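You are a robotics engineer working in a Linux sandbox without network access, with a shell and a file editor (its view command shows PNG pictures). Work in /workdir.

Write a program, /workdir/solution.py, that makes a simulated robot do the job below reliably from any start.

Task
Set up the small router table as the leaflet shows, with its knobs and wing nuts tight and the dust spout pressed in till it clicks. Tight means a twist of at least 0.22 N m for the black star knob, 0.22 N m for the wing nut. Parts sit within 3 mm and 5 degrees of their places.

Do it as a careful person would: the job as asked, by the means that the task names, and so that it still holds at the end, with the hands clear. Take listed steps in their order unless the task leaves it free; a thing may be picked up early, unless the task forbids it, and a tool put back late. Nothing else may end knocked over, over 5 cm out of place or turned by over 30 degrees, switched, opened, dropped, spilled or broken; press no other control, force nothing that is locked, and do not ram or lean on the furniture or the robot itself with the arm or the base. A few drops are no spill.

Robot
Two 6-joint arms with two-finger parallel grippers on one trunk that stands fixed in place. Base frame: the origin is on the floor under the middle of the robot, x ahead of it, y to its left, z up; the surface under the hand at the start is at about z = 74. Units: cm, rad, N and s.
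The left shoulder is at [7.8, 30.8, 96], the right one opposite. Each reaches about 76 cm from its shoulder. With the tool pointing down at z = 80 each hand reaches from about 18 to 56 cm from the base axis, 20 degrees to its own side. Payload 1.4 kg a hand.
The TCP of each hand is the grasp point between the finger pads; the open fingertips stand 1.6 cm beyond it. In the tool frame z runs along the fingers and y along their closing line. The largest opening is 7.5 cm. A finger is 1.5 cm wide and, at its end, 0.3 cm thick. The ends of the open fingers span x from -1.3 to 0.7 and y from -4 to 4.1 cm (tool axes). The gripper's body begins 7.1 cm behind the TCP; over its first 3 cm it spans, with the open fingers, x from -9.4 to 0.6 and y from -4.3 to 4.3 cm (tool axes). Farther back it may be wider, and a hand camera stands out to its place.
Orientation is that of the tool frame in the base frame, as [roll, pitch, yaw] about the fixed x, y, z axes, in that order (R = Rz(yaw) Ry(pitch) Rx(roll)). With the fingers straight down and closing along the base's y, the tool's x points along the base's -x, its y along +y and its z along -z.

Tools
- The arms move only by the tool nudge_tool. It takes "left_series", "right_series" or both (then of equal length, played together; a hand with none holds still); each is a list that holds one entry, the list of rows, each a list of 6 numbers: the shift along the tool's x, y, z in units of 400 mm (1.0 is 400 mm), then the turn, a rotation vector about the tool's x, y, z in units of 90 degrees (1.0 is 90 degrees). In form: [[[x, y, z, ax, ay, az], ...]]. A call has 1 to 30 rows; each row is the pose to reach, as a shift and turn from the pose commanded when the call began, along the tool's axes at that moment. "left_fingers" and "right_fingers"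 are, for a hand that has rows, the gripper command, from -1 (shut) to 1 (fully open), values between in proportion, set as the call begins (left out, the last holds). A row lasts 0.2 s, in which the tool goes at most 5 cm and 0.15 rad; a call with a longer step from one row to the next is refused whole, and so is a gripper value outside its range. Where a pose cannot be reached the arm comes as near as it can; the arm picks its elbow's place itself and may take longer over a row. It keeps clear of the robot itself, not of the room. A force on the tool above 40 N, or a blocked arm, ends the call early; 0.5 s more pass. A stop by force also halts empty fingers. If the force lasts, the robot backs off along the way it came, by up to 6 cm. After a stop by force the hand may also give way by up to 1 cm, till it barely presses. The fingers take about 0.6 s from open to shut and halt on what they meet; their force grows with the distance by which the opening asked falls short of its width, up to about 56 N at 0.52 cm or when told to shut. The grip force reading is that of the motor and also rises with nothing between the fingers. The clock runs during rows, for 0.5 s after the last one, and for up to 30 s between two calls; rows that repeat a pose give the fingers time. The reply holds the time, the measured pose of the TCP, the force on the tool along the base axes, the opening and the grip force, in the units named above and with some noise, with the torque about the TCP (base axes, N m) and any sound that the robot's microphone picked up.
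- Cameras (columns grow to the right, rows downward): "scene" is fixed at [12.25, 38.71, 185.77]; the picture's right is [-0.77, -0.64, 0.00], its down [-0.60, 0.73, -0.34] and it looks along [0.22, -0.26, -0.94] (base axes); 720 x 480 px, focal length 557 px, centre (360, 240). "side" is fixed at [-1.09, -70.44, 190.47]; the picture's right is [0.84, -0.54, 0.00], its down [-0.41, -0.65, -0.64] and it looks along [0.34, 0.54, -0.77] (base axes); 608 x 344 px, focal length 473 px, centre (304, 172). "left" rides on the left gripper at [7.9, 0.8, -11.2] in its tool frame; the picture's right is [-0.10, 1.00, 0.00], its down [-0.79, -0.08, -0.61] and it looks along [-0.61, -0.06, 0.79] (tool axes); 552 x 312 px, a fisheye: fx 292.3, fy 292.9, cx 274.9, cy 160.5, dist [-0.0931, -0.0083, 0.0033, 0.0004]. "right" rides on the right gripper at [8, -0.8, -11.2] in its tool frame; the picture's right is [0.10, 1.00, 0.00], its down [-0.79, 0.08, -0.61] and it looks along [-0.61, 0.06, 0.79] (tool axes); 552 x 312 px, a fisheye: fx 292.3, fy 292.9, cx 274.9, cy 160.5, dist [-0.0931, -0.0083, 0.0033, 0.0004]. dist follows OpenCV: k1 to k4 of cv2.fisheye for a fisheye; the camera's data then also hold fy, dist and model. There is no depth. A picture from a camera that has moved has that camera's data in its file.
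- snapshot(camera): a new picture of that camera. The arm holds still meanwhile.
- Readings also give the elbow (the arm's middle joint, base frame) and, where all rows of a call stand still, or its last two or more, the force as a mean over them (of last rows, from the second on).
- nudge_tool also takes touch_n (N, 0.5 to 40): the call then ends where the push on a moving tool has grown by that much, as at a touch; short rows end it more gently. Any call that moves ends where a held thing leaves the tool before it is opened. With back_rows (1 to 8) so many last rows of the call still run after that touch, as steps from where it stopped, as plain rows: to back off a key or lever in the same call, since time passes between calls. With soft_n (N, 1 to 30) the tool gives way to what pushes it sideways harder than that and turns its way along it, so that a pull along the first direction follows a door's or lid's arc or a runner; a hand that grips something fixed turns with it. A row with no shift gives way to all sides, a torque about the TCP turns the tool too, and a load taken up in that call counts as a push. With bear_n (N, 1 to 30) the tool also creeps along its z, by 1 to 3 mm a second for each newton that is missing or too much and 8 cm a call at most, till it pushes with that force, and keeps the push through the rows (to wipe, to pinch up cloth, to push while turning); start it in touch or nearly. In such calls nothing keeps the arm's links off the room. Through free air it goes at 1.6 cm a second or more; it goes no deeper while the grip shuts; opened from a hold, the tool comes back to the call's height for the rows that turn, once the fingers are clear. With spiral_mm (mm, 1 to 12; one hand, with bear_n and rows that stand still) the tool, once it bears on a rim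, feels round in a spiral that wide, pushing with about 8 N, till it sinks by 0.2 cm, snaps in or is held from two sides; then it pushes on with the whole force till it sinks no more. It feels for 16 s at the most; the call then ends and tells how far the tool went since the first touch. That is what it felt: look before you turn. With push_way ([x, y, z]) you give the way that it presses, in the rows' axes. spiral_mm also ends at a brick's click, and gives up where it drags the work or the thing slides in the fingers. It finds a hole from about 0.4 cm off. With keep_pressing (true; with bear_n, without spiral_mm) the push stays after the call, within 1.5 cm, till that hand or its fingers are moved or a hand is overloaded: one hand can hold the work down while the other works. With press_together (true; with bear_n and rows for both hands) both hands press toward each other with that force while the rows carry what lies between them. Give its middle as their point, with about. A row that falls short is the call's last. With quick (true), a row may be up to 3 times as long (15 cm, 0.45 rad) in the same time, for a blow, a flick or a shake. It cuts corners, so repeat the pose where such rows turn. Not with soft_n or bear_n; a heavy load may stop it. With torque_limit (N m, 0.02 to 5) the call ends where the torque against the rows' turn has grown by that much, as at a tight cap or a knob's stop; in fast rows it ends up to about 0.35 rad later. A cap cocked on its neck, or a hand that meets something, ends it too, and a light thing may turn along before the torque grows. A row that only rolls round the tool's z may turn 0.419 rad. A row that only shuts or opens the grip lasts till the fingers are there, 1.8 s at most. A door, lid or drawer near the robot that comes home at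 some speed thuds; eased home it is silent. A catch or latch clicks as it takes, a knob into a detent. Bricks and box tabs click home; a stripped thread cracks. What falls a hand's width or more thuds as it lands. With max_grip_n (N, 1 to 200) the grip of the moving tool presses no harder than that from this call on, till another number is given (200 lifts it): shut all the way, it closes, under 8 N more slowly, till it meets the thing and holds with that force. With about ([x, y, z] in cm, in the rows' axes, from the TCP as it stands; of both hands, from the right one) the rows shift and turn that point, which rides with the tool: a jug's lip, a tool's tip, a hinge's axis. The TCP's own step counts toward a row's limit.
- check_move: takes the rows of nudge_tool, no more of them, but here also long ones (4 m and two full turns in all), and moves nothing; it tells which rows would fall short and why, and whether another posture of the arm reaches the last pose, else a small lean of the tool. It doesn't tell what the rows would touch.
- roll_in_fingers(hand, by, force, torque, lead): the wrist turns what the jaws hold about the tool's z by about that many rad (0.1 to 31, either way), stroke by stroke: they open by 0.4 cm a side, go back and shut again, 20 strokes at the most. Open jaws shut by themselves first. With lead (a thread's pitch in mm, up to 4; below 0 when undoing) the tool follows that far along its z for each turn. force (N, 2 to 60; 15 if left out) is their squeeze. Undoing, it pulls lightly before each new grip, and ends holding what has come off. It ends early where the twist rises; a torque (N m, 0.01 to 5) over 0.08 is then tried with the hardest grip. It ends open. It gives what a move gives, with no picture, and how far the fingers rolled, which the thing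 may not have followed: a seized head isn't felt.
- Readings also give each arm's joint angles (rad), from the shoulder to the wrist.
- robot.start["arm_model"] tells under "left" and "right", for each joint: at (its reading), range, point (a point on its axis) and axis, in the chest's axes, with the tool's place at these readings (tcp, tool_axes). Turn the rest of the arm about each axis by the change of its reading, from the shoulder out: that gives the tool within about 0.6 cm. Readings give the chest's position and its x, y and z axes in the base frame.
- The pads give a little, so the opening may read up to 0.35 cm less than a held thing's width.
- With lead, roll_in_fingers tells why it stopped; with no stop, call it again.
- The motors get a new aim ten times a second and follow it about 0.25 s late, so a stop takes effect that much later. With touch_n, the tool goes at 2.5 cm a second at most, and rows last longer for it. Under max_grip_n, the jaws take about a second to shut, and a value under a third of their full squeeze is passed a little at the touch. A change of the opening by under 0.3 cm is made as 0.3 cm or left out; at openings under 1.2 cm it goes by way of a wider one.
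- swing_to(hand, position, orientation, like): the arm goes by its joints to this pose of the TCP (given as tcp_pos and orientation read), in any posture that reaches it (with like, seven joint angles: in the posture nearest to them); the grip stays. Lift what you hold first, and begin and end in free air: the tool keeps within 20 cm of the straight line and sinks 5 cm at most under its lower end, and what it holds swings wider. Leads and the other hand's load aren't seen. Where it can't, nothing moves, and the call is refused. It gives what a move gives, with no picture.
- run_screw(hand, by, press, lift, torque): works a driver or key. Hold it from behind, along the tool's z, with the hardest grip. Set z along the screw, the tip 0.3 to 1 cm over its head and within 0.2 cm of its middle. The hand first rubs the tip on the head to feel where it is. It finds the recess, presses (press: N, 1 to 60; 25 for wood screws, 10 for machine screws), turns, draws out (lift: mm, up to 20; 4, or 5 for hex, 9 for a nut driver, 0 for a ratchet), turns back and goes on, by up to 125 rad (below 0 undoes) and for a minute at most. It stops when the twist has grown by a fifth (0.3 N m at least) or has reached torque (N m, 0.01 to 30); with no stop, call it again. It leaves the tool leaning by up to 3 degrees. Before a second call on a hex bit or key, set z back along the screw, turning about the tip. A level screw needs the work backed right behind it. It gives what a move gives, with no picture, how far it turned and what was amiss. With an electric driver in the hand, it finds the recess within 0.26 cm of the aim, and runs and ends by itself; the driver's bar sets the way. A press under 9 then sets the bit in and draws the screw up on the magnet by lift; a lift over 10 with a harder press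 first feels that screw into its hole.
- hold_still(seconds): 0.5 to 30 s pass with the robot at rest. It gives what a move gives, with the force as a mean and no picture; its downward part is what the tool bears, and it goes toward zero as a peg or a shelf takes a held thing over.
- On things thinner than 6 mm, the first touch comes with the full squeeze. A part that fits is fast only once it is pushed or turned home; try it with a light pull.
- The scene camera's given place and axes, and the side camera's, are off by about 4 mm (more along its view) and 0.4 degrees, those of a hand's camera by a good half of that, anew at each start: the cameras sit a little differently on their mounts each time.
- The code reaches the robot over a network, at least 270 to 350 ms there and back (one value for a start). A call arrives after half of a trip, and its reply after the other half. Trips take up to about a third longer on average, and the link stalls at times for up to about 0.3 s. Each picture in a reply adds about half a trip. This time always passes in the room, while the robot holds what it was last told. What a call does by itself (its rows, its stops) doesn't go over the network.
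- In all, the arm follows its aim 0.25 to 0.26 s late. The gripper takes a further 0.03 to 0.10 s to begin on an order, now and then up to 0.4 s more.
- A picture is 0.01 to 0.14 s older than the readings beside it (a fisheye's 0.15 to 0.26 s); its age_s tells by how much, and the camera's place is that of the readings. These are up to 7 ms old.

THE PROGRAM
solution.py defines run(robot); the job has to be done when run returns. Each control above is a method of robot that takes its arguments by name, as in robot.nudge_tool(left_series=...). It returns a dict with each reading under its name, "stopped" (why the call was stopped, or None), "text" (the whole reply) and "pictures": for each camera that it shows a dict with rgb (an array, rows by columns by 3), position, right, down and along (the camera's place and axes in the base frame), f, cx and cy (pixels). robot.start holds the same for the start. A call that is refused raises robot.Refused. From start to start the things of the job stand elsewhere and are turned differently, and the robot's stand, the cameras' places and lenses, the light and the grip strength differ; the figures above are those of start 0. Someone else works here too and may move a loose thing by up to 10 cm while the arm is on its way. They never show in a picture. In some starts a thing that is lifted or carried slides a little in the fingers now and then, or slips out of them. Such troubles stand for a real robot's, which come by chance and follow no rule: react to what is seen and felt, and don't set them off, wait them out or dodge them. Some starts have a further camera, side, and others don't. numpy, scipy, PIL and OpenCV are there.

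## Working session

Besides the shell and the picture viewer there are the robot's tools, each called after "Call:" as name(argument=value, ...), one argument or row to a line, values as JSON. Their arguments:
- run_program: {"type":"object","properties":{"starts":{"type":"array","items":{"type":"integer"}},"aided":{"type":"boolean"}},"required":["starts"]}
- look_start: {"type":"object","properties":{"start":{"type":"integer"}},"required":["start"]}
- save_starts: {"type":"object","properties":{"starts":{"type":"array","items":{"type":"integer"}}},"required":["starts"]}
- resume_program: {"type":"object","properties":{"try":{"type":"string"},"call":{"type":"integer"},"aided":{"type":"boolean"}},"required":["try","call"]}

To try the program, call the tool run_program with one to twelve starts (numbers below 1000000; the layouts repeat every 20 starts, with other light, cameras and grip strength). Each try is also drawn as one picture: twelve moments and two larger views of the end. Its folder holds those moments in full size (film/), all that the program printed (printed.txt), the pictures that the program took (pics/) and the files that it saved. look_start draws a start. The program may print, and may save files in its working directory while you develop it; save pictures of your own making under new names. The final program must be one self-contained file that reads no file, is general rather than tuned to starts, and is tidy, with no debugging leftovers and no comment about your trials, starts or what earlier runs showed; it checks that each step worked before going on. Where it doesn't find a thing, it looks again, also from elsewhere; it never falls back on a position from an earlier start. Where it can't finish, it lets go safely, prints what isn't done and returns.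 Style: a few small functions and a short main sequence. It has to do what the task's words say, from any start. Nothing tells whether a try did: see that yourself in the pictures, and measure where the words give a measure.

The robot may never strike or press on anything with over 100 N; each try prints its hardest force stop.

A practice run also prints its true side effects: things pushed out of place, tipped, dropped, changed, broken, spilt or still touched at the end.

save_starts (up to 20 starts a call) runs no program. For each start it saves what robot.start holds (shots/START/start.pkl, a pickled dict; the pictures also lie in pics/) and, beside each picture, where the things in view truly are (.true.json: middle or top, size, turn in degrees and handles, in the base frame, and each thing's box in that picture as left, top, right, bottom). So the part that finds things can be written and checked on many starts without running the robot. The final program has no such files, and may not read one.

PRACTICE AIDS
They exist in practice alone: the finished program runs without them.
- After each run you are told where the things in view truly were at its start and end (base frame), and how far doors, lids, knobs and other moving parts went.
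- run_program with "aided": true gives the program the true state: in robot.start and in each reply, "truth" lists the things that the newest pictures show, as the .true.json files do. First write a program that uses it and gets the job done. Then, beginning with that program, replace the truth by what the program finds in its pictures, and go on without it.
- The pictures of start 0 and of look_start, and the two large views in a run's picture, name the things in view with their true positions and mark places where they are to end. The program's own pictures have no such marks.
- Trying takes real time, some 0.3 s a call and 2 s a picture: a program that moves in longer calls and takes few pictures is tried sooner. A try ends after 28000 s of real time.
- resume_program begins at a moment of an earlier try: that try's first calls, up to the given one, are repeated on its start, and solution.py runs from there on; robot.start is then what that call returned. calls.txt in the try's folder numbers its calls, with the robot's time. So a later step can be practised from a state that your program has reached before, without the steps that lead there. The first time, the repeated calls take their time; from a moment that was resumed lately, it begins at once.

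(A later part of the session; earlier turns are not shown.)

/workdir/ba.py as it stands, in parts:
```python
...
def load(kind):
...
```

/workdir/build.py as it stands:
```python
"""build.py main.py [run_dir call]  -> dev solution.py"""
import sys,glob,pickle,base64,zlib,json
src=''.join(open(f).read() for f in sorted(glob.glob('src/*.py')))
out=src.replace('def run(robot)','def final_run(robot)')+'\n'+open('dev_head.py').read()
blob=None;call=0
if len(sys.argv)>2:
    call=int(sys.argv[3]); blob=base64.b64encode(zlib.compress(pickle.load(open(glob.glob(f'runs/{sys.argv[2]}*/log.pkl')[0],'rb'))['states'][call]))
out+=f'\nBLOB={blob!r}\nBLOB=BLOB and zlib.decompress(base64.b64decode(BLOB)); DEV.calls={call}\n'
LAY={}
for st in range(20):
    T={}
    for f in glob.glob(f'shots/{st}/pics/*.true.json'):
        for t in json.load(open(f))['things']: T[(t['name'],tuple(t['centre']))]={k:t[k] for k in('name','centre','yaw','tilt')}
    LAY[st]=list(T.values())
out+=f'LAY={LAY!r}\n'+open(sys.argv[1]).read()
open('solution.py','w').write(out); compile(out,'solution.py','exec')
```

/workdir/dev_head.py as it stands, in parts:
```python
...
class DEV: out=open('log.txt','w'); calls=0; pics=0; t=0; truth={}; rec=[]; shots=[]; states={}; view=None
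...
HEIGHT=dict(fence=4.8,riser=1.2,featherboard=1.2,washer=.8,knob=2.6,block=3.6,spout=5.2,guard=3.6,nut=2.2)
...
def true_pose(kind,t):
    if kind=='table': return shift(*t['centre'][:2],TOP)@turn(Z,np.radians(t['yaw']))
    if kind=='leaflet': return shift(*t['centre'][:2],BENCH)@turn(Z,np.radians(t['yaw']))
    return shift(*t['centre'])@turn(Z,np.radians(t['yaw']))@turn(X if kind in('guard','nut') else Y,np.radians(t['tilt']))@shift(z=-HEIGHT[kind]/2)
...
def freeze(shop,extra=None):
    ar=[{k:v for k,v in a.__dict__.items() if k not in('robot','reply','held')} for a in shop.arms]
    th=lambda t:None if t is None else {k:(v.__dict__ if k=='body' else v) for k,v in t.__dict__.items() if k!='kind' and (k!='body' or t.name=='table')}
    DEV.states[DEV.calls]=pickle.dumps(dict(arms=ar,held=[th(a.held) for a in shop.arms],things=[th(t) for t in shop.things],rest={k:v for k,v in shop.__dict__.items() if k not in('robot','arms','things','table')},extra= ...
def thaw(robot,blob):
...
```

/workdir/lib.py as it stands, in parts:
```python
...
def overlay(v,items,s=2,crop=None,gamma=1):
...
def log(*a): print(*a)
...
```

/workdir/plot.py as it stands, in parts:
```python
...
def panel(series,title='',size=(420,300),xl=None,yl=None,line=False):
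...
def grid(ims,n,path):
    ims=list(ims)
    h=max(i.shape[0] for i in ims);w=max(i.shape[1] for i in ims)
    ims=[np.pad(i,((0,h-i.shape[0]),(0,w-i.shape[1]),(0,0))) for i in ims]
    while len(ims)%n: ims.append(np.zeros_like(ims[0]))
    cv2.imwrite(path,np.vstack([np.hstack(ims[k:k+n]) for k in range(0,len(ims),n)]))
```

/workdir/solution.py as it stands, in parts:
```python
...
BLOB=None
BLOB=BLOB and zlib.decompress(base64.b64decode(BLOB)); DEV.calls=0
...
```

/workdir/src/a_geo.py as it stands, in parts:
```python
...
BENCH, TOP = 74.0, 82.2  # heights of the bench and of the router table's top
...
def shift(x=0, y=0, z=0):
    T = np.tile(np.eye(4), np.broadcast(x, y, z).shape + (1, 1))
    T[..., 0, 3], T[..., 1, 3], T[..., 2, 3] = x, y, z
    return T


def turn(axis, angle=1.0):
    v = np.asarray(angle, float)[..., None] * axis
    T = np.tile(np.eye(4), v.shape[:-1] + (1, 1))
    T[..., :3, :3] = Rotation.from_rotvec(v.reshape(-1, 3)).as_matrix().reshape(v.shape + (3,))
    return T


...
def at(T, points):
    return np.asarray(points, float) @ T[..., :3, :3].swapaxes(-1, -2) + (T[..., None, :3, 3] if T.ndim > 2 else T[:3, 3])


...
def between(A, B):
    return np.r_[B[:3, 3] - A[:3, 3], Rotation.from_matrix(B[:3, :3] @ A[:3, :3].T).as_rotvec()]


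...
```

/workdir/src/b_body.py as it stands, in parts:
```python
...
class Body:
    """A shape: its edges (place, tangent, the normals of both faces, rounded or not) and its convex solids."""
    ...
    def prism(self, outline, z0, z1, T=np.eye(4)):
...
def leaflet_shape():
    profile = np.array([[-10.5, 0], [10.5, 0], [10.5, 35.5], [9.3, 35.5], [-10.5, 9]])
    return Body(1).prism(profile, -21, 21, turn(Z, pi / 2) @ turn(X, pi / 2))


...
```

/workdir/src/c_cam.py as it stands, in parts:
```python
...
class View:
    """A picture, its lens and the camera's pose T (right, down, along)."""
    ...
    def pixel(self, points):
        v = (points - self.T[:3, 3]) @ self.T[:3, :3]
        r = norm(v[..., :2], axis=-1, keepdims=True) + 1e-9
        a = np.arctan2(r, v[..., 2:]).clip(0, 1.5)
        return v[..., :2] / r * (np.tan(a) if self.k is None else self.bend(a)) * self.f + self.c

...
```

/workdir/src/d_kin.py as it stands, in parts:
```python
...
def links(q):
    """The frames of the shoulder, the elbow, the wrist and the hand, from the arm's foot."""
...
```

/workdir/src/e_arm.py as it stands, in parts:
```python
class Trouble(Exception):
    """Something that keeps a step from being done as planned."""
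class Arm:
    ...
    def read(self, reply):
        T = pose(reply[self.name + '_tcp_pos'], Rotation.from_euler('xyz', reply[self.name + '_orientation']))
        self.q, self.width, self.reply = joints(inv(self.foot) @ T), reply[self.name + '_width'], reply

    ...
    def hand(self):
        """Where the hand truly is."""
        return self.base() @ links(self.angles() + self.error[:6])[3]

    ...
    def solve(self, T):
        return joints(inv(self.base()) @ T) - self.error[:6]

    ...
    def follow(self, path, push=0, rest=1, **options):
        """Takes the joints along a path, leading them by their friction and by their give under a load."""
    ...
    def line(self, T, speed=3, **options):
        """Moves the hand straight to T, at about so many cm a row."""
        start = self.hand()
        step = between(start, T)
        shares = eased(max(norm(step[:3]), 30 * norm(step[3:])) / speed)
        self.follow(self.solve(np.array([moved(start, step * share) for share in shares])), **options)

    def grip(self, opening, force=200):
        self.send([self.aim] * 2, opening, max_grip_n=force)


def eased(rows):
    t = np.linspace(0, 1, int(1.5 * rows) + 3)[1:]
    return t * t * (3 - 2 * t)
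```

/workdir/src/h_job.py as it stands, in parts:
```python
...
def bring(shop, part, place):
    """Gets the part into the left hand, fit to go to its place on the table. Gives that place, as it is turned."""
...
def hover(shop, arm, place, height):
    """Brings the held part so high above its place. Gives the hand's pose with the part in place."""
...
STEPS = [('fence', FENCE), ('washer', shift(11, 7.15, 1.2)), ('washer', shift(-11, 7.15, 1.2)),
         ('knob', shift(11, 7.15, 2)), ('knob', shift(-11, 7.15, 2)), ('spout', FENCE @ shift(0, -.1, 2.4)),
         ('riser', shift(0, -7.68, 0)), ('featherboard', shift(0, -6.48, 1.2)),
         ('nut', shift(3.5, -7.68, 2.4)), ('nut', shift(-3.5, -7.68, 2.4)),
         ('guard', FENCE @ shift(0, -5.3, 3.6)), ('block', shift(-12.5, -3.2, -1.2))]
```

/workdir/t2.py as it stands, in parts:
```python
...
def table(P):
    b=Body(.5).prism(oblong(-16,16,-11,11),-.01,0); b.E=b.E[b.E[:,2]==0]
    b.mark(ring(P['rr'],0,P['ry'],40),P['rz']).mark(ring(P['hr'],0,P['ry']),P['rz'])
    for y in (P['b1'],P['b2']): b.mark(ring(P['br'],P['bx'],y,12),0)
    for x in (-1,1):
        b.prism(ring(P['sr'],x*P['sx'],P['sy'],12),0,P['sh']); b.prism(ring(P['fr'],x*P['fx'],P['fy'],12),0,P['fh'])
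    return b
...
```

View /workdir/view/a.png

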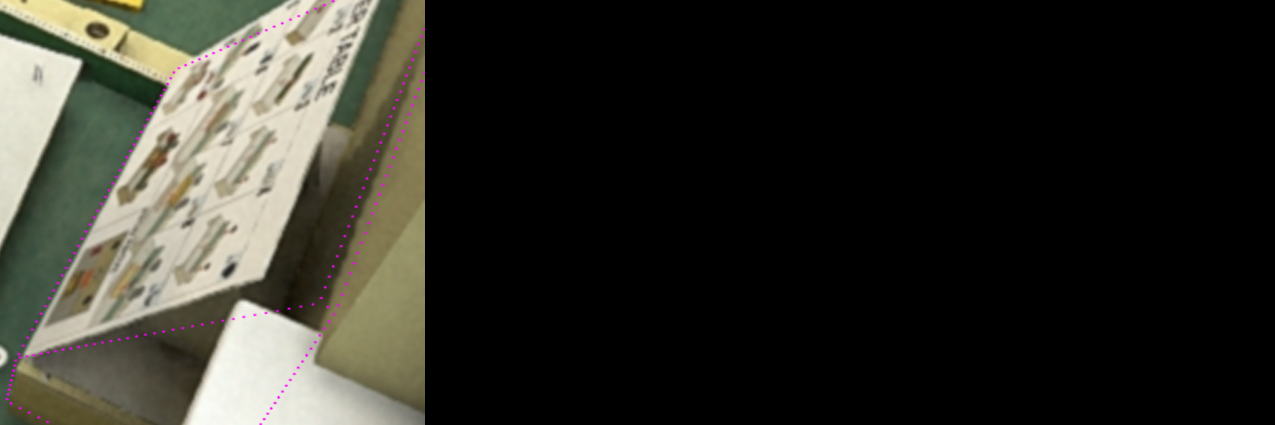

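```bash
cd /workdir && cat > t10.py <<'E'
from lib import *
ims=[]
S=pickle.load(open(f'shots/1/start.pkl','rb')); T=shift(69.3,22,BENCH)@turn(Z,-pi/2)
for c,s,r in (('scene',3,110),('side',3.3,100)):
    v=View(S['pictures'][c]); ims.append(overlay(v,[],s,(at(T,[0,0,14]),r),.8)); print(c,v.pixel(at(T,[0,0,14])))
for f in ('runs/009_start1/pics/094_left','runs/009_start1/pics/050_left','runs/009_start1/pics/064_left'):
    im=cv2.imread(f+'.png')
    if im is not None: ims.append(cv2.resize(im,None,fx=1.2,fy=1.2))
grid(ims[:4],2,'view/a.png')
E
python3 t10.py
```

```text
scene [305.91 111.1 ]
side [445.94 182.46]
```

View /workdir/view/a.png

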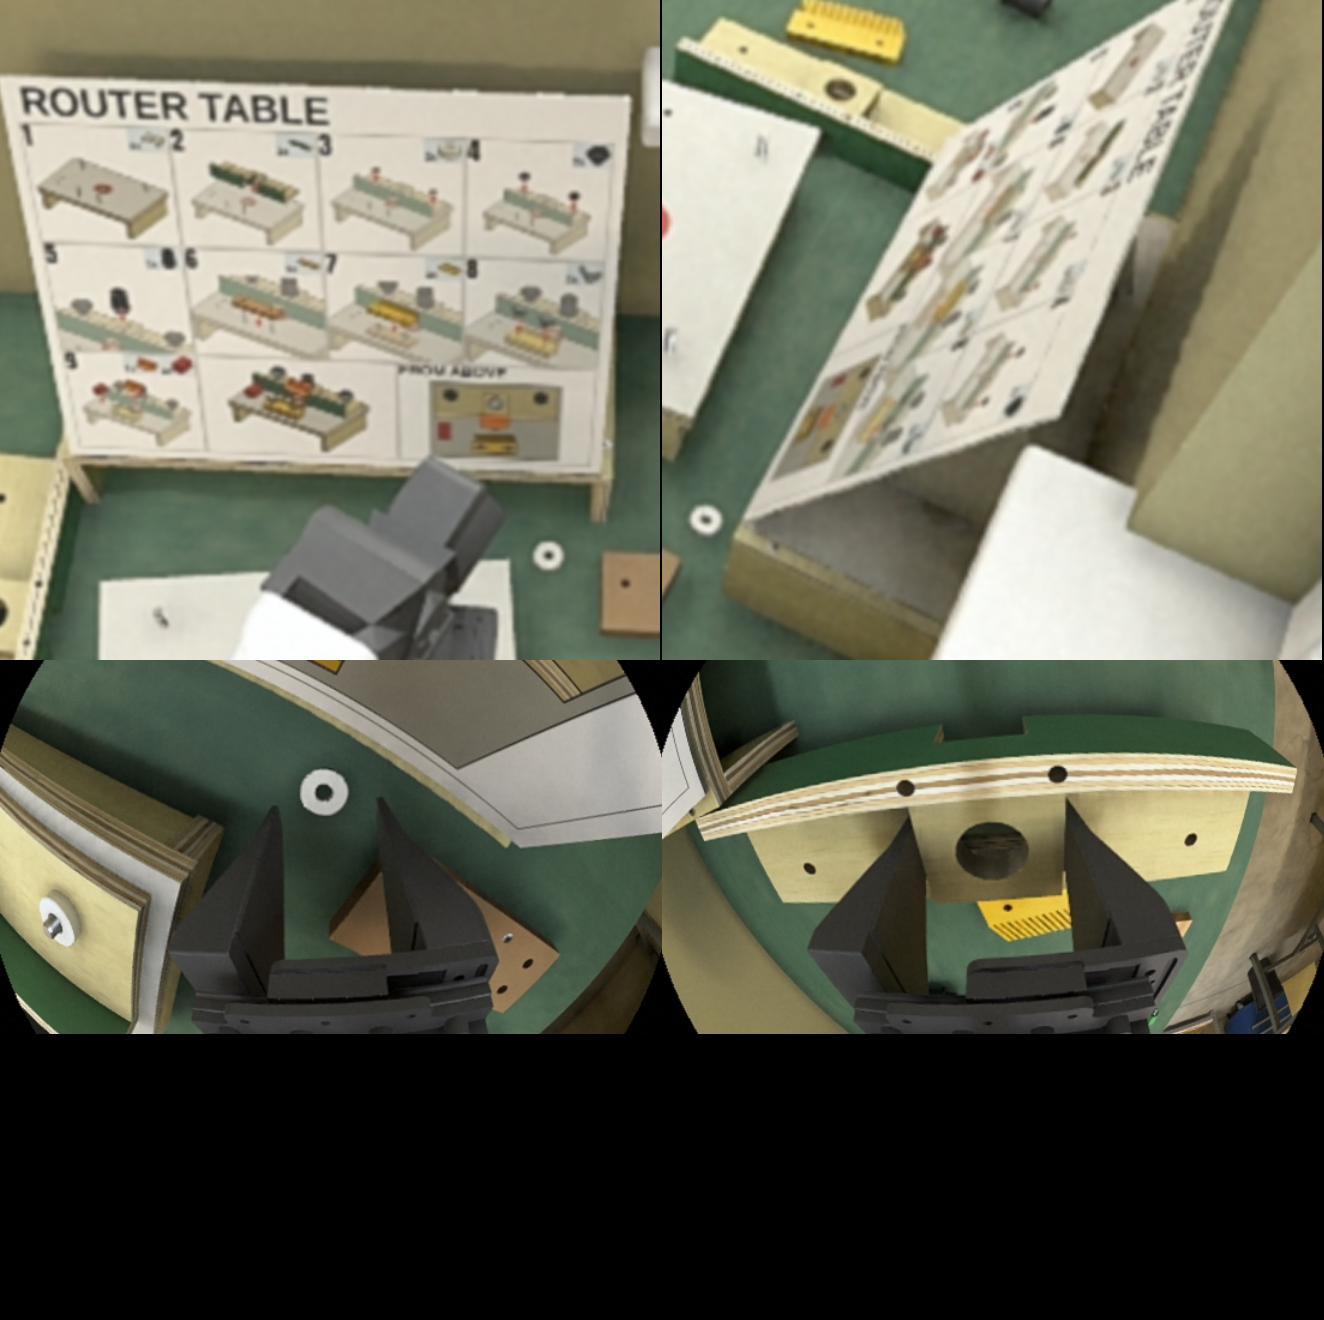

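```bash
cd /workdir && cat > t10.py <<'E'
from lib import *
S=pickle.load(open(f'shots/1/start.pkl','rb'))
a=View(S['pictures']['scene']); b=View(S['pictures']['side'])
pa=lambda p:np.array([305.91,111.1])+(np.array(p)-330)/3; pb=lambda p:np.array([445.94,182.46])+(np.array(p)-330)/3.3
for n,(p,q) in dict(TR=((630,97),(400,415)),BR=((598,470),(91,521)),BL=((68,452),(304,125)),foot=((606,520),(65,590)),shelf=((612,480),(76,530))).items():
    r=least_squares(lambda x:np.r_[a.pixel(x)-pa(p),b.pixel(x)-pb(q)],[65,10,90.]); print(n,r.x-[69.3,22,74],r.fun)
for n,p,z in (('TL',(0,76),109.5),('TR',(630,97),109.5),('BL',(68,452),83),('BR',(598,470),83),('footL',(95,500),74),('footR',(600,520),74)):
    r=least_squares(lambda x:a.pixel(np.r_[x,z])-pa(p),[65,10.]); print(n,r.x-[69.3,22])
E
python3 t10.py
```

```text
TR [  5.4  -21.34  36.03] [-0.53 -0.76 -0.74  0.36]
BR [ -9.18 -21.1   10.19] [-0.58 -0.69 -0.82  0.32]
BL [-9.42 20.36 11.5 ] [-1.31 -1.91 -2.45  1.2 ]
foot [ -9.5  -22.35   1.15] [-0.55 -0.63 -0.77  0.29]
shelf [ -9.85 -22.19   9.98] [-0.74 -0.86 -1.04  0.4 ]
TL [ 5.78 20.1 ]
TR [  5.63 -21.49]
BL [-8.73 20.76]
BR [ -8.79 -21.31]
footL [-8.87 20.75]
footR [ -9.19 -22.06]
```

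```bash
cd /workdir && python3 - <<'E'
import re
s=open('src/b_body.py').read()
s=s.replace("""[[-10.5, 0], [10.5, 0], [10.5, 35.5], [9.3, 35.5], [-10.5, 9]])
    return Body(1).prism(profile, -21, 21,""","""[[-10.2, 0], [10, 0], [5.8, 35.8], [5, 35.8], [-10.2, 9.5]])
    return Body(1).prism(profile, -22.3, 22.3,""")
open('src/b_body.py','w').write(s)
E
cat > t9.py <<'E'
from lib import *
R=[]
for s in (1,2,18): R+=pickle.load(open(f'runs/009_start{s}/log.pkl','rb'))['rec']
def jac(q):
    hands = links(q + np.vstack([np.zeros(6), 1e-5 * np.eye(6)]))[3]
    return np.array([between(hands[0], T) for T in hands[1:]]).T / 1e-5
L=np.array([r['aim']-r['q'] for r in R]); T=np.array([np.r_[r['f'],np.array(r['m'])*100]@jac(r['q'])/100 for r in R])
ims=[]
for j in range(6):
    p=np.polyfit(L[:,j],T[:,j],1); print(j,p,np.std(T[:,j]-np.polyval(p,L[:,j])))
    ims.append(panel([(L[:,j]*1e3,T[:,j])],f'j{j}'))
grid(ims,3,'view/a.png')
E
python3 t9.py
```

```text
0 [-19.64  -0.02] 0.28195783733174534
1 [-9.22 -0.13] 0.8331575409632362
2 [-42.65   0.  ] 0.6078867427110902
3 [6.93 0.04] 0.7485443478376246
4 [-2.81 -0.01] 0.1469961637938914
5 [-2.18  0.01] 0.10964978266733104
```

View /workdir/view/a.png

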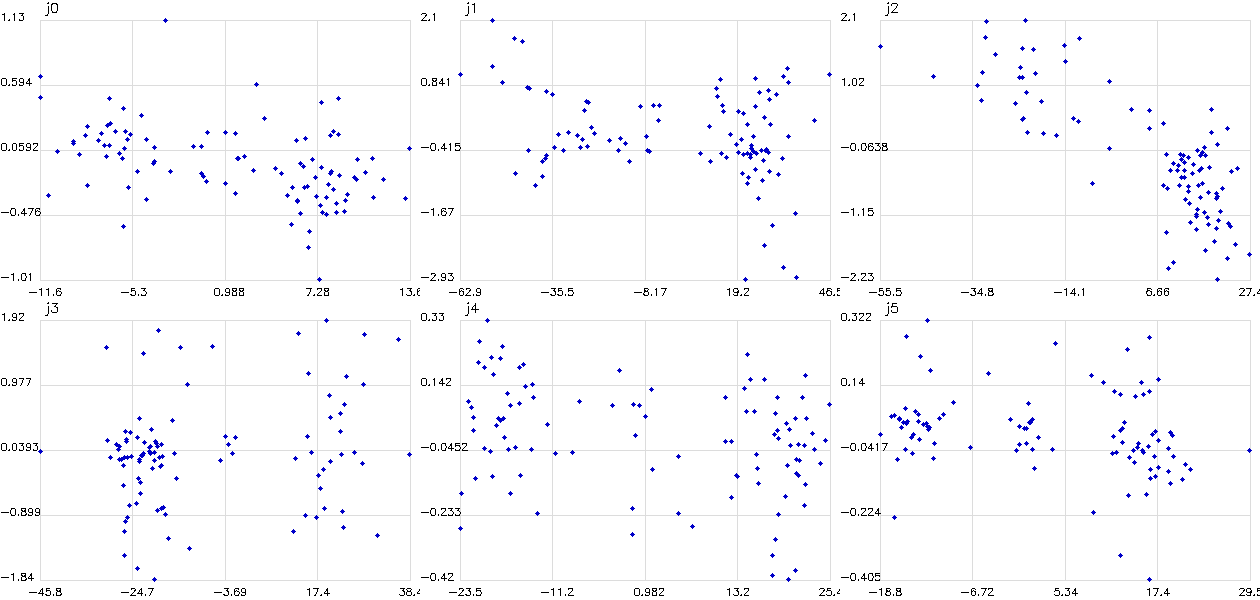

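```bash
cd /workdir && cat >> dev_head.py <<'E'
def refresh(shop):
    for name,ts in DEV.truth.items():
        if name not in HEIGHT: continue
        mine=[t for t in shop.things if t.name==name]
        c=lambda m:at(m.T,[0,0,HEIGHT[name]/2])
        new=[t for t in ts if t['centre'][2]<80 and min([norm(c(m)-t['centre']) for m in mine]+[9])>1]
        old=[m for m in mine if min(norm(c(m)-t['centre']) for t in ts)>1]
        for t in new:
            if old: m=min(old,key=lambda m:norm(c(m)-t['centre'])); m.T=true_pose(name,t); log('refresh',name,t['centre'])
def fetch(shop,name,place):
    for _ in range(3):
        part=min([t for t in shop.things if t.name==name],key=lambda t:t.T[0,3])
        try: return part,bring(shop,part,place)
        except Trouble as e: log('TROUBLE',e); shop.robot.snapshot(camera='scene'); refresh(shop)
    raise Trouble('fetch')
def rd(a): return f"F {a.reply[a.name+'_wrist_force']} M {a.reply[a.name+'_moment']} w {a.width} lag {(a.aim-a.q)*1e3}"
def tru(shop,name): 
    shop.robot.snapshot(camera='left'); return [(t['centre'],t['yaw'],t['tilt']) for t in DEV.truth.get(name,[])+DEV.truth.get('table',[]) if t['centre'][2]>79]
E
cat > e1.py <<'E'
def work(robot):
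    shop,k=thaw(robot,BLOB); L,R=shop.arms
    name,place=STEPS[k]
    part,place=fetch(shop,name,place); tr=part.kind.travel
    home=hover(shop,L,place,tr+.5); freeze(shop,('hover',k,place,home))
    E=lambda:between(home@part.T,L.hand()@part.T)*[10,10,10,1e3,1e3,1e3]
    log(tru(shop,name),'want',at(shop.table.T@place,[0,0,1.3]))
    for z in (.9,.6,.3,0,-.3,-.6):
        L.line(shift(z=z)@home,.3); log('down',z,E(),rd(L),tru(shop,name))
    L.line(shift(z=.2)@home,.3); log('down',z,E(),rd(L),tru(shop,name))
    freeze(shop,('touch',k,place,home))
    for n in range(3):
        r=robot.roll_in_fingers(hand='left',by=[6,12,30][n],force=20,torque=.3,lead=1.25); L.read(r); log(r['text'][:1500]); log(E(),tru(shop,name))
E
python3 build.py e1.py 009_start1 90; cat runs/009_start1/calls.txt | sed -n 88,92p
```

```text
88 184.2 s nudge_tool
89 186.4 s nudge_tool
90 186.7 s snapshot
91 193.8 s nudge_tool
92 198.7 s nudge_toolTraceback (most recent call last):
  File "/workdir/build.py", line 7, in <module>
    call=int(sys.argv[3]); blob=base64.b64encode(zlib.compress(pickle.load(open(glob.glob(f'runs/{sys.argv[2]}*/log.pkl')[0],'rb'))['states'][call]))
                                                               ~~~~~~~~~~~~~~~~~~~~~~~~~~~~~~~~~~~~~~~~~~~~~~~~~~~~~~~~~~~~~~~~~~~~~~~~~~~~~~^^^^^^
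KeyError: 90
```

Call:
resume_program(
  try="009_start1",
  call=90,
  aided=true,
)

```text
start 1: the program ran to its end; ended at 187 s after 0 calls; force stops 0; side effects: none; picture: runs/010_start1/film.png
truly, at the start (base frame, cm): small router table middle [40.1, 22.8, 79.6], turned -84.0 degrees; router fence middle [48.1, 49.9, 76.4], turned -4.0 degrees; orange bit guard middle [37.5, -5.2, 75.3], turned 0.0 degrees; red stop block middle [36.1, -15.1, 75.8], turned 18.0 degrees; wooden riser middle [34.2, 70.8, 74.6], turned 80.0 degrees; yellow featherboard middle [44.9, 60.7, 74.6], turned 8.0 degrees; thick white washer middle [56.2, 4.7, 74.4], turned -142.0 degrees; thick white washer middle [27.7, -11.3, 74.4], turned -96.0 degrees; black dust spout middle [58.4, 73.0, 75.9], turned -10.0 degrees; black star knob middle [42.7, -19.2, 75.3], turned -57.0 degrees; wing nut middle [44.9, -5.2, 74.7], turned 139.0 degrees; black star knob middle [30.8, -23.3, 75.3], turned -96.0 degrees; wing nut middle [64.8, -8.5, 74.7], turned 108.0 degrees; router table leaflet middle [69.3, 22.0, 96.3], turned -90.0 degrees
truly, at the end (base frame, cm): small router table middle [40.1, 22.8, 79.6], turned -84.0 degrees; router fence middle [45.4, 23.3, 84.6], turned -85.0 degrees; orange bit guard middle [37.5, -5.2, 75.3], turned 0.0 degrees; red stop block middle [36.1, -15.1, 75.8], turned 18.0 degrees; wooden riser middle [34.2, 70.8, 74.6], turned 80.0 degrees; yellow featherboard middle [44.9, 60.7, 74.6], turned 8.0 degrees; thick white washer middle [46.2, 34.4, 83.8], turned -99.0 degrees; thick white washer middle [48.4, 12.6, 83.8], turned -56.0 degrees; black dust spout middle [58.4, 73.0, 75.9], turned -10.0 degrees; black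 star knob middle [42.7, -19.2, 75.3], turned -57.0 degrees; wing nut middle [44.9, -5.2, 74.7], turned 139.0 degrees; black star knob middle [30.8, -23.3, 75.3], turned -96.0 degrees; wing nut middle [64.8, -8.5, 74.7], turned 108.0 degrees; router table leaflet middle [69.2, 21.2, 96.3], turned -89.0 degrees
```

```bash
cd /workdir && sed -i "s#glob.glob(f'runs/{sys.argv\[2\]}\*/log.pkl')\[0\]#f'runs/{sys.argv[2]}/log.pkl'#" build.py && python3 build.py e1.py 009_start1 90 && echo ok
```

```text
ok
```

Call:
resume_program(
  try="009_start1",
  call=90,
  aided=true,
)

```text
start 1: the program ran to its end; ended at 408 s after 54 calls; force stops 0; side effects: rt fence is still touched; rt knob1 is still touched; picture: runs/011_start1/film.png
truly, at the start (base frame, cm): small router table middle [40.1, 22.8, 79.6], turned -84.0 degrees; router fence middle [48.1, 49.9, 76.4], turned -4.0 degrees; orange bit guard middle [37.5, -5.2, 75.3], turned 0.0 degrees; red stop block middle [36.1, -15.1, 75.8], turned 18.0 degrees; wooden riser middle [34.2, 70.8, 74.6], turned 80.0 degrees; yellow featherboard middle [44.9, 60.7, 74.6], turned 8.0 degrees; thick white washer middle [56.2, 4.7, 74.4], turned -142.0 degrees; thick white washer middle [27.7, -11.3, 74.4], turned -96.0 degrees; black dust spout middle [58.4, 73.0, 75.9], turned -10.0 degrees; black star knob middle [42.7, -19.2, 75.3], turned -57.0 degrees; wing nut middle [44.9, -5.2, 74.7], turned 139.0 degrees; black star knob middle [30.8, -23.3, 75.3], turned -96.0 degrees; wing nut middle [64.8, -8.5, 74.7], turned 108.0 degrees; router table leaflet middle [69.3, 22.0, 96.3], turned -90.0 degrees
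truly, at the end (base frame, cm): small router table middle [40.2, 22.8, 79.6], turned -84.0 degrees; router fence middle [45.4, 23.3, 84.6], turned -85.0 degrees; orange bit guard middle [37.5, -5.2, 75.3], turned 0.0 degrees; red stop block middle [36.1, -15.1, 75.8], turned 18.0 degrees; wooden riser middle [34.2, 70.8, 74.6], turned 80.0 degrees; yellow featherboard middle [44.9, 60.7, 74.6], turned 8.0 degrees; thick white washer middle [46.3, 34.4, 83.8], turned -99.0 degrees; thick white washer middle [48.4, 12.5, 83.8], turned -56.0 degrees; black dust spout middle [58.4, 73.0, 75.9], turned -10.0 degrees; black star knob middle [42.7, -19.2, 75.3], turned -57.0 degrees; wing nut middle [44.9, -5.2, 74.7], turned 139.0 degrees; black star knob middle [48.4, 12.6, 86.2], turned -50.0 degrees; wing nut middle [64.8, -8.5, 74.7], turned 108.0 degrees; router table leaflet middle [69.2, 21.2, 96.3], turned -89.0 degrees
```

```bash
cd /workdir && grep -v "follow\|learn\|travel" runs/011_start1/log.txt | cut -c1-900
```

```text
[90 0] plan knob 31 cost 3.05 right first 0.02 to [44.  0.] 0.03 lean 8.0
[93 199] part knob share 0.0 moved [-15.71  -8.95   0.71  -0.09   0.01  -0.16] truth [-107.71    3.07    0.71] tilt 0.1/0 yaw -96.2/-95.0
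[93 199] TROUBLE the knob is not where it was
[94 199] refresh knob [40.0, -24.5, 75.3]
[94 199] plan knob 31 cost 3.05 right first 0.02 to [44.  0.] 0.03 lean 8.0
[96 203] part knob share 0.53 moved [-1.25 -0.26  1.45 -0.02  0.23  0.82] truth [-1.2  -0.26  1.45] tilt 0.2/0 yaw -94.2/-95.0
[98 205] part knob share 0.55 moved [ 0.21 -0.4  -0.21 -0.09 -0.02 -0.6 ] truth [-1.46 -0.69  0.61] tilt 0.3/0 yaw -94.7/-95.0
[100 209] grip knob 3.51 56.3
[102 212] held knob share 0.39 moved [-0.49  0.11  0.02  0.02  0.73 -0.01] truth [-1.35  0.22 -0.11] tilt 0.9/0 yaw -95.1/-96.0
[108 224] part knob share 0.53 moved [-1.92  1.71  1.34  0.12 -0.08  0.82] truth [-2.08  0.26  1.34] tilt 0.1/0 yaw -89.1/-91.0
[108 224] plan knob 31 cost 1.5 left first 0.0 to goal 0.0 lean 0.0
[112 241] part knob share 0.5 moved [ 1.06 -1.24 -1.76 -0.19  0.05 -0.45] truth [-1.09 -1.02 -0.63] tilt 0.1/0 yaw -89.5/-91.0
[114 243] part knob share 0.55 moved [ 0.72  0.51  2.12  0.07  0.12 -1.16] truth [-0.33 -0.55  1.53] tilt 0.1/0 yaw -90.7/-91.0
[116 247] grip knob 3.51 55.9
[118 249] held knob share 0.62 moved [ 0.79 -0.    1.18 -0.04  0.15  0.04] truth [ 0.97  0.56 -0.43] tilt 0.3/0 yaw -90.8/-91.0
[120 253] table left share 0.8 sd [0.21 0.16 0.27 3.02 1.41 1.96]
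[120 253] held knob share 0.61 moved [ 0.07  0.01 -0.05  0.03  0.26 -0.06] truth [-0.91 -0.45  0.36] tilt 0.8/0 yaw -84.1/-84.0
[122 255] table left share 0.79 sd [0.23 0.16 0.28 3.03 1.4  2.14]
[122 255] held knob share 0.62 moved [ 0.03  0.04  0.11 -0.    0.12 -0.03] truth [0.15 0.44 0.29] tilt 0.3/1 yaw -83.9/-84.0
[123 257] STATE hover
[124 257] [([48.4, 12.5, 86.6], -84.0, 1), ([40.1, 22.8, 79.6], -84.0, 0)] want [48.36 12.61 85.5 ]
[126 259] down 0.9 [ 0.09 -1.42  9.13  2.92 -4.29 -1.35] F [1.7, -1.9, -1.0] M [0.03, -0.02, 0.03] w 3.51 lag [ 10.58 -39.67  14.76 -20.25  20.49  19.22] [([48.4, 12.6, 86.5], -84.0, 1), ([40.1, 22.8, 79.6], -84.0, 0)]
[128 261] down 0.6 [-0.01 -1.22  5.38 -2.02 -0.22 -6.37] F [-0.9, -0.4, 4.2] M [0.53, 0.53, 0.05] w 3.51 lag [  7.73  27.86  13.26 -19.96  14.26  11.32] [([48.4, 12.6, 86.2], -85.0, 0), ([40.2, 22.8, 79.6], -84.0, 0)]
[130 263] down 0.3 [ 0.2  -1.18  5.28 -1.22 -2.37 -5.7 ] F [1.7, -2.1, 7.3] M [0.1, 0.25, -0.05] w 3.51 lag [  8.1   30.44  20.03 -27.74 -16.07 -19.63] [([48.4, 12.6, 86.2], -85.0, 0), ([40.2, 22.8, 79.6], -84.0, 0)]
[132 266] down 0 [ 0.18 -1.14  5.08 -1.03 -2.61 -5.73] F [2.6, -2.0, 8.7] M [0.09, 0.36, -0.09] w 3.51 lag [  8.1   32.43  27.66 -37.22   0.14 -19.66] [([48.4, 12.6, 86.2], -85.0, 0), ([40.2, 22.8, 79.6], -84.0, 0)]
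[134 268] down -0.3 [ 0.18 -1.14  4.98 -1.03 -2.61 -5.73] F [2.7, -2.1, 10.8] M [0.1, 0.5, -0.08] w 3.51 lag [  8.05  34.26  36.03 -47.41   0.14 -19.71] [([48.4, 12.6, 86.2], -85.0, 0), ([40.2, 22.8, 79.6], -84.0, 0)]
[136 271] down -0.6 [ 0.18 -1.14  4.88 -1.03 -2.61 -5.73] F [2.9, -3.6, 11.6] M [0.08, 0.54, -0.09] w 3.51 lag [  7.99  36.22  44.16 -57.51   0.14 -19.77] [([48.4, 12.6, 86.2], -85.0, 0), ([40.2, 22.8, 79.6], -84.0, 0)]
[138 273] down -0.6 [ 0.21 -1.15  5.19 -1.38 -3.55 -5.75] F [1.8, -2.4, 7.1] M [0.03, 0.4, -0.07] w 3.51 lag [  8.16  32.5   19.98 -28.6    0.21 -19.6 ] [([48.4, 12.6, 86.2], -85.0, 0), ([40.2, 22.8, 79.6], -84.0, 0)]
[138 273] STATE touch
[139 303] time_s: 302.6
left_tcp_pos: [48.82, 13.21, 85.91]
left_orientation: [-3.082, 0.007, 0.844]
left_wrist_force: [0.8, -0.7, -0.5]
left_moment: [0.05, -0.01, 0.09]
left_width: 3.93
left_gripper_force: 16.7
left_joint angles: [0.469, 0.815, 0.0, 1.162, 1.223, 1.578, -1.829]
left_elbow: [24.9, 20.39, 114.1]
right_tcp_pos: [31.03, -39.29, 102.12]
right_orientation: [3.14, 0.078, 2.793]
right_wrist_force: [1.6, -0.2, 0.2]
right_moment: [-0.05, 0.01, -0.02]
right_width: 4.81
right_gripper_force: 0.1
right_joint angles: [-0.356, 0.087, 0.0, 1.559, 1.417, 1.569, -0.007]
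right_elbow: [10.0, -31.51, 122.29]
chest position: [0.02, 0.01, 96.01]
chest axes: [[1.0, 0.0, 0.0], [0.0, 1.0, 0.0], [0.0, 0.0, 1.0]]
fingers rolled: 0.052
strokes: 3
stopped: the arm has no room for the strokes
[140 303] [   0.93    2.31  -13.     15.07   37.24 -322.07] [([48.5, 12.5, 86.2], -82.0, 0), ([40.2, 22.8, 79.6], -84.0, 0)]
[141 374] time_s: 374.0
left_tcp_pos: [48.85, 13.07, 85.82]
left_orientation: [-3.104, 0.0, 0.63]
left_wrist_force: [-1.1, 0.7, 1.1]
left_mean force: [0.2, 0.14, 1.15]
left_moment: [-0.03, 0.04, 0.06]
left_width: 7.48
left_gripper_force: 0.1
left_joint angles: [0.468, 0.754, 0.0, 1.272, 1.15, 1.588, -2.042]
left_elbow: [23.9, 20.9, 115.2]
right_tcp_pos: [30.95, -39.3, 102.17]
right_orientation: [3.14, 0.078, 2.793]
right_wrist_force: [0.2, 0.2, -0.3]
right_mean force: [0.1, 0.02, -0.13]
right_moment: [0.0, 0.0, 0.0]
right_width: 4.81
right_gripper_force: 0.1
right_joint angles: [-0.358, 0.086, 0.0, 1.56, 1.417, 1.569, -0.007]
right_elbow: [10.0, -31.51, 122.29]
chest position: [0.02, 0.01, 96.01]
chest axes: [[1.0, 0.0, 0.0], [0.0, 1.0, 0.0], [0.0, 0.0, 1.0]]
fingers rolled: 0.052
strokes: 3
[142 374] [   2.58    1.07  -13.5    13.83    4.97 -535.48] [([48.4, 12.6, 86.2], -79.0, 0), ([40.2, 22.8, 79.6], -84.0, 0)]
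[143 407] time_s: 406.9
left_tcp_pos: [50.47, 14.44, 85.14]
left_orientation: [-3.083, -0.035, 0.733]
left_wrist_force: [4.2, -0.3, 0.3]
left_moment: [0.08, -0.21, 0.06]
left_width: 3.38
left_gripper_force: 16.8
left_joint angles: [0.442, 0.826, 0.0, 1.182, 1.175, 1.625, -1.965]
left_elbow: [25.38, 20.8, 113.89]
right_tcp_pos: [30.94, -39.3, 102.17]
right_orientation: [3.14, 0.078, 2.793]
right_wrist_force: [0.7, 1.2, 0.4]
right_moment: [0.01, 0.0, 0.01]
right_width: 4.81
right_gripper_force: 0.2
right_joint angles: [-0.358, 0.086, 0.0, 1.56, 1.417, 1.567, -0.007]
right_elbow: [10.0, -31.51, 122.29]
chest position: [0.02, 0.01, 96.01]
chest axes: [[1.0, 0.0, 0.0], [0.0, 1.0, -0.0001], [0.0, 0.0001, 1.0]]
fingers rolled: 0.052
strokes: 3
stopped: the arm has no room for the strokes
[144 407] [  19.4    16.47  -20.54   52.75    4.34 -429.98] [([48.4, 12.6, 86.2], -50.0, 0), ([40.2, 22.8, 79.6], -84.0, 0)]
[144 407] END real 289 cpu 3
```

```bash
cd /workdir
cat > e2.py <<'E'
def work(robot):
    shop,(_,k,place,home)=thaw(robot,BLOB); L,R=shop.arms; part=L.held; name=part.name
    P=home@part.T; G=inv(part.T)
    H=lambda z,a:P@shift(z=z)@turn(Z,-a)@G
    now=lambda:(lambda e:(e[:3,3]*10,round(-np.arctan2(e[1,0],e[0,0]),3)))(inv(P)@L.hand()@part.T)
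    def sweep(z0,z1,a0,a1,push=0,rate=.13,**o):
        t=eased(abs(a1-a0)/rate/1.3); L.follow(L.solve(H(z0+(z1-z0)*t,a0+(a1-a0)*t)),push=np.r_[0,0,-push,0,0,0],**o)
    z=now()[0][2]/10; a=0; log(L.q,now())
    for n in range(12):
        sweep(z,z-.05,0,pi,3); log('turn',n,now(),rd(L),tru(shop,name))
        if abs(L.reply['left_moment'][2])>.3: break
        z=now()[0][2]/10
        sweep(z,z,pi,pi,0,opening=None); L.grip(4.9); log('open',now(),tru(shop,name))
        sweep(z,z,pi,0); log('back',now()); L.grip(0,30); log('shut',now(),L.width); z=now()[0][2]/10
        freeze(shop,('stroke',k,place,home))
E
python3 build.py e2.py 011_start1 138 && sed -n 136,139p runs/011_start1/calls.txt
```

```text
136 271.4 s snapshot
137 273.2 s nudge_tool
138 273.5 s snapshot
139 302.6 s roll_in_fingers
```

Call:
resume_program(
  try="011_start1",
  call=138,
  aided=true,
)

```text
start 1: the program ran to its end; ended at 274 s after 1 calls; force stops 0; side effects: rt knob1 is still touched; picture: runs/012_start1/film.png
truly, at the start (base frame, cm): small router table middle [40.1, 22.8, 79.6], turned -84.0 degrees; router fence middle [48.1, 49.9, 76.4], turned -4.0 degrees; orange bit guard middle [37.5, -5.2, 75.3], turned 0.0 degrees; red stop block middle [36.1, -15.1, 75.8], turned 18.0 degrees; wooden riser middle [34.2, 70.8, 74.6], turned 80.0 degrees; yellow featherboard middle [44.9, 60.7, 74.6], turned 8.0 degrees; thick white washer middle [56.2, 4.7, 74.4], turned -142.0 degrees; thick white washer middle [27.7, -11.3, 74.4], turned -96.0 degrees; black dust spout middle [58.4, 73.0, 75.9], turned -10.0 degrees; black star knob middle [42.7, -19.2, 75.3], turned -57.0 degrees; wing nut middle [44.9, -5.2, 74.7], turned 139.0 degrees; black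 star knob middle [30.8, -23.3, 75.3], turned -96.0 degrees; wing nut middle [64.8, -8.5, 74.7], turned 108.0 degrees; router table leaflet middle [69.3, 22.0, 96.3], turned -90.0 degrees
truly, at the end (base frame, cm): small router table middle [40.2, 22.8, 79.6], turned -84.0 degrees; router fence middle [45.5, 23.4, 84.6], turned -84.0 degrees; orange bit guard middle [37.5, -5.2, 75.3], turned 0.0 degrees; red stop block middle [36.1, -15.1, 75.8], turned 18.0 degrees; wooden riser middle [34.2, 70.8, 74.6], turned 80.0 degrees; yellow featherboard middle [44.9, 60.7, 74.6], turned 8.0 degrees; thick white washer middle [46.3, 34.4, 83.8], turned -98.0 degrees; thick white washer middle [48.5, 12.6, 83.8], turned -56.0 degrees; black dust spout middle [58.4, 73.0, 75.9], turned -10.0 degrees; black star knob middle [42.7, -19.2, 75.3], turned -57.0 degrees; wing nut middle [44.9, -5.2, 74.7], turned 139.0 degrees; black star knob middle [48.4, 12.6, 86.2], turned -85.0 degrees; wing nut middle [64.8, -8.5, 74.7], turned 108.0 degrees; router table leaflet middle [69.2, 21.2, 96.3], turned -89.0 degrees
```

```bash
cd /workdir && grep -v "follow\|learn\|travel\|STATE" runs/012_start1/log.txt | cut -c1-260
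```

```text
[138 0] [-0.48  0.81  1.11  1.24 -0.01  1.5 ] (array([1.17, 0.09, 5.19]), np.float64(0.006))
[139 0] Traceback (most recent call last):
  File "solution.py", line 822, in run
    try: work(Proxy(robot))
         ~~~~^^^^^^^^^^^^^^
  File "solution.py", line 856, in work
    sweep(z,z-.05,0,pi,3); log('turn',n,now(),rd(L),tru(shop,name))
    ~~~~~^^^^^^^^^^^^^^^^
  File "solution.py", line 853, in sweep
                                  ~~~~~~~~^^^^^^^^^^^^^^^^^^^^^^^^^^^^^^^^^^^^^^^^^^^^^^^^^^^^^^^^^^^^^^^^^^^^^^^
    self.send(aims + aims[-1:] * rest, **options)
    ~~~~~~~~~^^^^^^^^^^^^^^^^^^^^^^^^^^^^^^^^^^^^
  File "solution.py", line 411, in send
    self.read(self.robot.nudge_tool(**{self.name + '_series': [rows]}, **options))
              ~~~~~~~~~~~~~~~~~~~~~^^^^^^^^^^^^^^^^^^^^^^^^^^^^^^^^^^^^^^^^^^^^^^
  File "solution.py", line 801, in f
    DEV.calls+=1; r=getattr(s.r,k)(**kw); DEV.t=r.get('time_s',DEV.t)
                    ~~~~~~~~~~~~~~^^^^^^
           ~~~~~~~~~~~~^^
Refused: row 15 steps farther than a row can; nothing moved

[139 0] END real 1 cpu 0
```

```bash
cd /workdir && python3 - <<'E'
s=open('e2.py').read()
s=s.replace("turn(Z,-a)@G","turn(Z,pi-a)@G").replace("    for n in range(12):","    sweep(z+.1,z+.1,pi,0); log('back',now())\n    for n in range(12):")
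open('e2.py','w').write(s)
E
python3 build.py e2.py 011_start1 138
```

```text
(no output)
```

Call:
resume_program(
  try="011_start1",
  call=138,
  aided=true,
)

```text
start 1: the program ran to its end; ended at 279 s after 2 calls; force stops 0; side effects: rt knob1 is still touched; picture: runs/013_start1/film.png
truly, at the start (base frame, cm): small router table middle [40.1, 22.8, 79.6], turned -84.0 degrees; router fence middle [48.1, 49.9, 76.4], turned -4.0 degrees; orange bit guard middle [37.5, -5.2, 75.3], turned 0.0 degrees; red stop block middle [36.1, -15.1, 75.8], turned 18.0 degrees; wooden riser middle [34.2, 70.8, 74.6], turned 80.0 degrees; yellow featherboard middle [44.9, 60.7, 74.6], turned 8.0 degrees; thick white washer middle [56.2, 4.7, 74.4], turned -142.0 degrees; thick white washer middle [27.7, -11.3, 74.4], turned -96.0 degrees; black dust spout middle [58.4, 73.0, 75.9], turned -10.0 degrees; black star knob middle [42.7, -19.2, 75.3], turned -57.0 degrees; wing nut middle [44.9, -5.2, 74.7], turned 139.0 degrees; black star knob middle [30.8, -23.3, 75.3], turned -96.0 degrees; wing nut middle [64.8, -8.5, 74.7], turned 108.0 degrees; router table leaflet middle [69.3, 22.0, 96.3], turned -90.0 degrees
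truly, at the end (base frame, cm): small router table middle [39.7, 22.1, 79.6], turned -79.0 degrees; router fence middle [44.9, 23.1, 84.6], turned -79.0 degrees; orange bit guard middle [37.5, -5.2, 75.3], turned 0.0 degrees; red stop block middle [36.1, -15.1, 75.8], turned 18.0 degrees; wooden riser middle [34.2, 70.8, 74.6], turned 80.0 degrees; yellow featherboard middle [44.9, 60.7, 74.6], turned 8.0 degrees; thick white washer middle [44.6, 34.2, 83.8], turned -94.0 degrees; thick white washer middle [48.8, 12.7, 83.8], turned -51.0 degrees; black dust spout middle [58.4, 73.0, 75.9], turned -10.0 degrees; black star knob middle [42.7, -19.2, 75.3], turned -57.0 degrees; wing nut middle [44.9, -5.2, 74.7], turned 139.0 degrees; black star knob middle [48.9, 12.7, 86.2], turned -94.0 degrees; wing nut middle [64.8, -8.5, 74.7], turned 108.0 degrees; router table leaflet middle [69.2, 21.2, 96.3], turned -89.0 degrees
```

```bash
cd /workdir && grep -v "follow\|learn\|travel\|STATE" runs/013_start1/log.txt | sed 's/array//g; s/np.float64//g' | cut -c1-260
```

```text
[138 0] [-0.48  0.81  1.11  1.24 -0.01  1.5 ] (([1.17, 0.09, 5.19]), (0.006))
[139 278] STOP time_s: 277.7
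left_tcp_pos: [50.18, 10.47, 87.96]
left_orientation: [3.114, 0.112, 2.246]
left_wrist_force: [-0.8, 0.3, -0.2]
left_moment: [-0.05, -0.02, 0.02]
left_width: 0.0
left_gripper_force: 43.4
left_joint angles: [0.447, 1.016, 0.0, 0.7, 1.314, 1.548, -0.445]
left_elbow: [28.0, 19.41, 109.9]
right_tcp_pos: [31.15, -39.34, 102.1]
right_orientation: [-3.139, 0.08, 2.792]
right_wrist_force: [-
[140 279] Traceback (most recent call last):
  File "solution.py", line 822, in run
    try: work(Proxy(robot))
         ~~~~^^^^^^^^^^^^^^
  File "solution.py", line 855, in work
    sweep(z+.1,z+.1,pi,0); log('back',now())
    ~~~~~^^^^^^^^^^^^^^^^
  File "solution.py", line 853, in sweep
                                  ~~~~~~~~^^^^^^^^^^^^^^^^^^^^^^^^^^^^^^^^^^^^^^^^^^^^^^^^^^^^^^^^^^^^^^^^^^^^^^^
    self.send(aims + aims[-1:] * rest, **options)
    ~~~~~~~~~^^^^^^^^^^^^^^^^^^^^^^^^^^^^^^^^^^^^
  File "solution.py", line 417, in send
    raise Trouble(f'the {self.name} arm was stopped')
<run_path>.Trouble: the left arm was stopped

[140 279] END real 9 cpu 0
```

```bash
cd /workdir && cat > e2.py <<'E'
def work(robot):
    shop,(_,k,place,home)=thaw(robot,BLOB); L,R=shop.arms; part=L.held; name=part.name
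    P=home@part.T; G=inv(part.T)
    H=lambda z,a:P@shift(z=z)@turn(Z,-a)@G
    now=lambda:(lambda e:f"{e[:3,3]*10} a {-np.arctan2(e[1,0],e[0,0]):.3f}")(inv(P)@L.hand()@part.T)
    def sweep(z0,z1,a0,a1,push=0,rate=.13,**o):
        t=eased(abs(a1-a0)/rate/1.3); L.follow(L.solve(H(z0+(z1-z0)*t,a0+(a1-a0)*t)),push=np.r_[0,0,-push,0,0,0],**o)
    z=.5; a=0; log(L.q,now())
    for b in (.15,.3,.45,.3,.15,0,-.15,-.3,-.45,-.6,-.8,-1,-1.2):
        sweep(z,z,a,b,0); a=b; log('turn',b,now(),rd(L),tru(shop,name))
        if abs(L.reply['left_moment'][2])>.5: break
    log(shop.robot.snapshot(camera='left')['truth'])
E
python3 build.py e2.py 011_start1 138
```

```text
(no output)
```

Call:
resume_program(
  try="011_start1",
  call=138,
  aided=true,
)

```text
start 1: the program ran to its end; ended at 301 s after 27 calls; force stops 0; side effects: rt knob1 is still touched; picture: runs/014_start1/film.png
truly, at the start (base frame, cm): small router table middle [40.1, 22.8, 79.6], turned -84.0 degrees; router fence middle [48.1, 49.9, 76.4], turned -4.0 degrees; orange bit guard middle [37.5, -5.2, 75.3], turned 0.0 degrees; red stop block middle [36.1, -15.1, 75.8], turned 18.0 degrees; wooden riser middle [34.2, 70.8, 74.6], turned 80.0 degrees; yellow featherboard middle [44.9, 60.7, 74.6], turned 8.0 degrees; thick white washer middle [56.2, 4.7, 74.4], turned -142.0 degrees; thick white washer middle [27.7, -11.3, 74.4], turned -96.0 degrees; black dust spout middle [58.4, 73.0, 75.9], turned -10.0 degrees; black star knob middle [42.7, -19.2, 75.3], turned -57.0 degrees; wing nut middle [44.9, -5.2, 74.7], turned 139.0 degrees; black star knob middle [30.8, -23.3, 75.3], turned -96.0 degrees; wing nut middle [64.8, -8.5, 74.7], turned 108.0 degrees; router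 table leaflet middle [69.3, 22.0, 96.3], turned -90.0 degrees
truly, at the end (base frame, cm): small router table middle [40.2, 22.8, 79.6], turned -84.0 degrees; router fence middle [45.5, 23.4, 84.6], turned -84.0 degrees; orange bit guard middle [37.5, -5.2, 75.3], turned 0.0 degrees; red stop block middle [36.1, -15.1, 75.8], turned 18.0 degrees; wooden riser middle [34.2, 70.8, 74.6], turned 80.0 degrees; yellow featherboard middle [44.9, 60.7, 74.6], turned 8.0 degrees; thick white washer middle [46.3, 34.4, 83.8], turned -98.0 degrees; thick white washer middle [48.5, 12.6, 83.8], turned -56.0 degrees; black dust spout middle [58.4, 73.0, 75.9], turned -10.0 degrees; black star knob middle [42.7, -19.2, 75.3], turned -57.0 degrees; wing nut middle [44.9, -5.2, 74.7], turned 139.0 degrees; black star knob middle [48.4, 12.6, 86.2], turned -16.0 degrees; wing nut middle [64.8, -8.5, 74.7], turned 108.0 degrees; router table leaflet middle [69.2, 21.2, 96.3], turned -89.0 degrees
```

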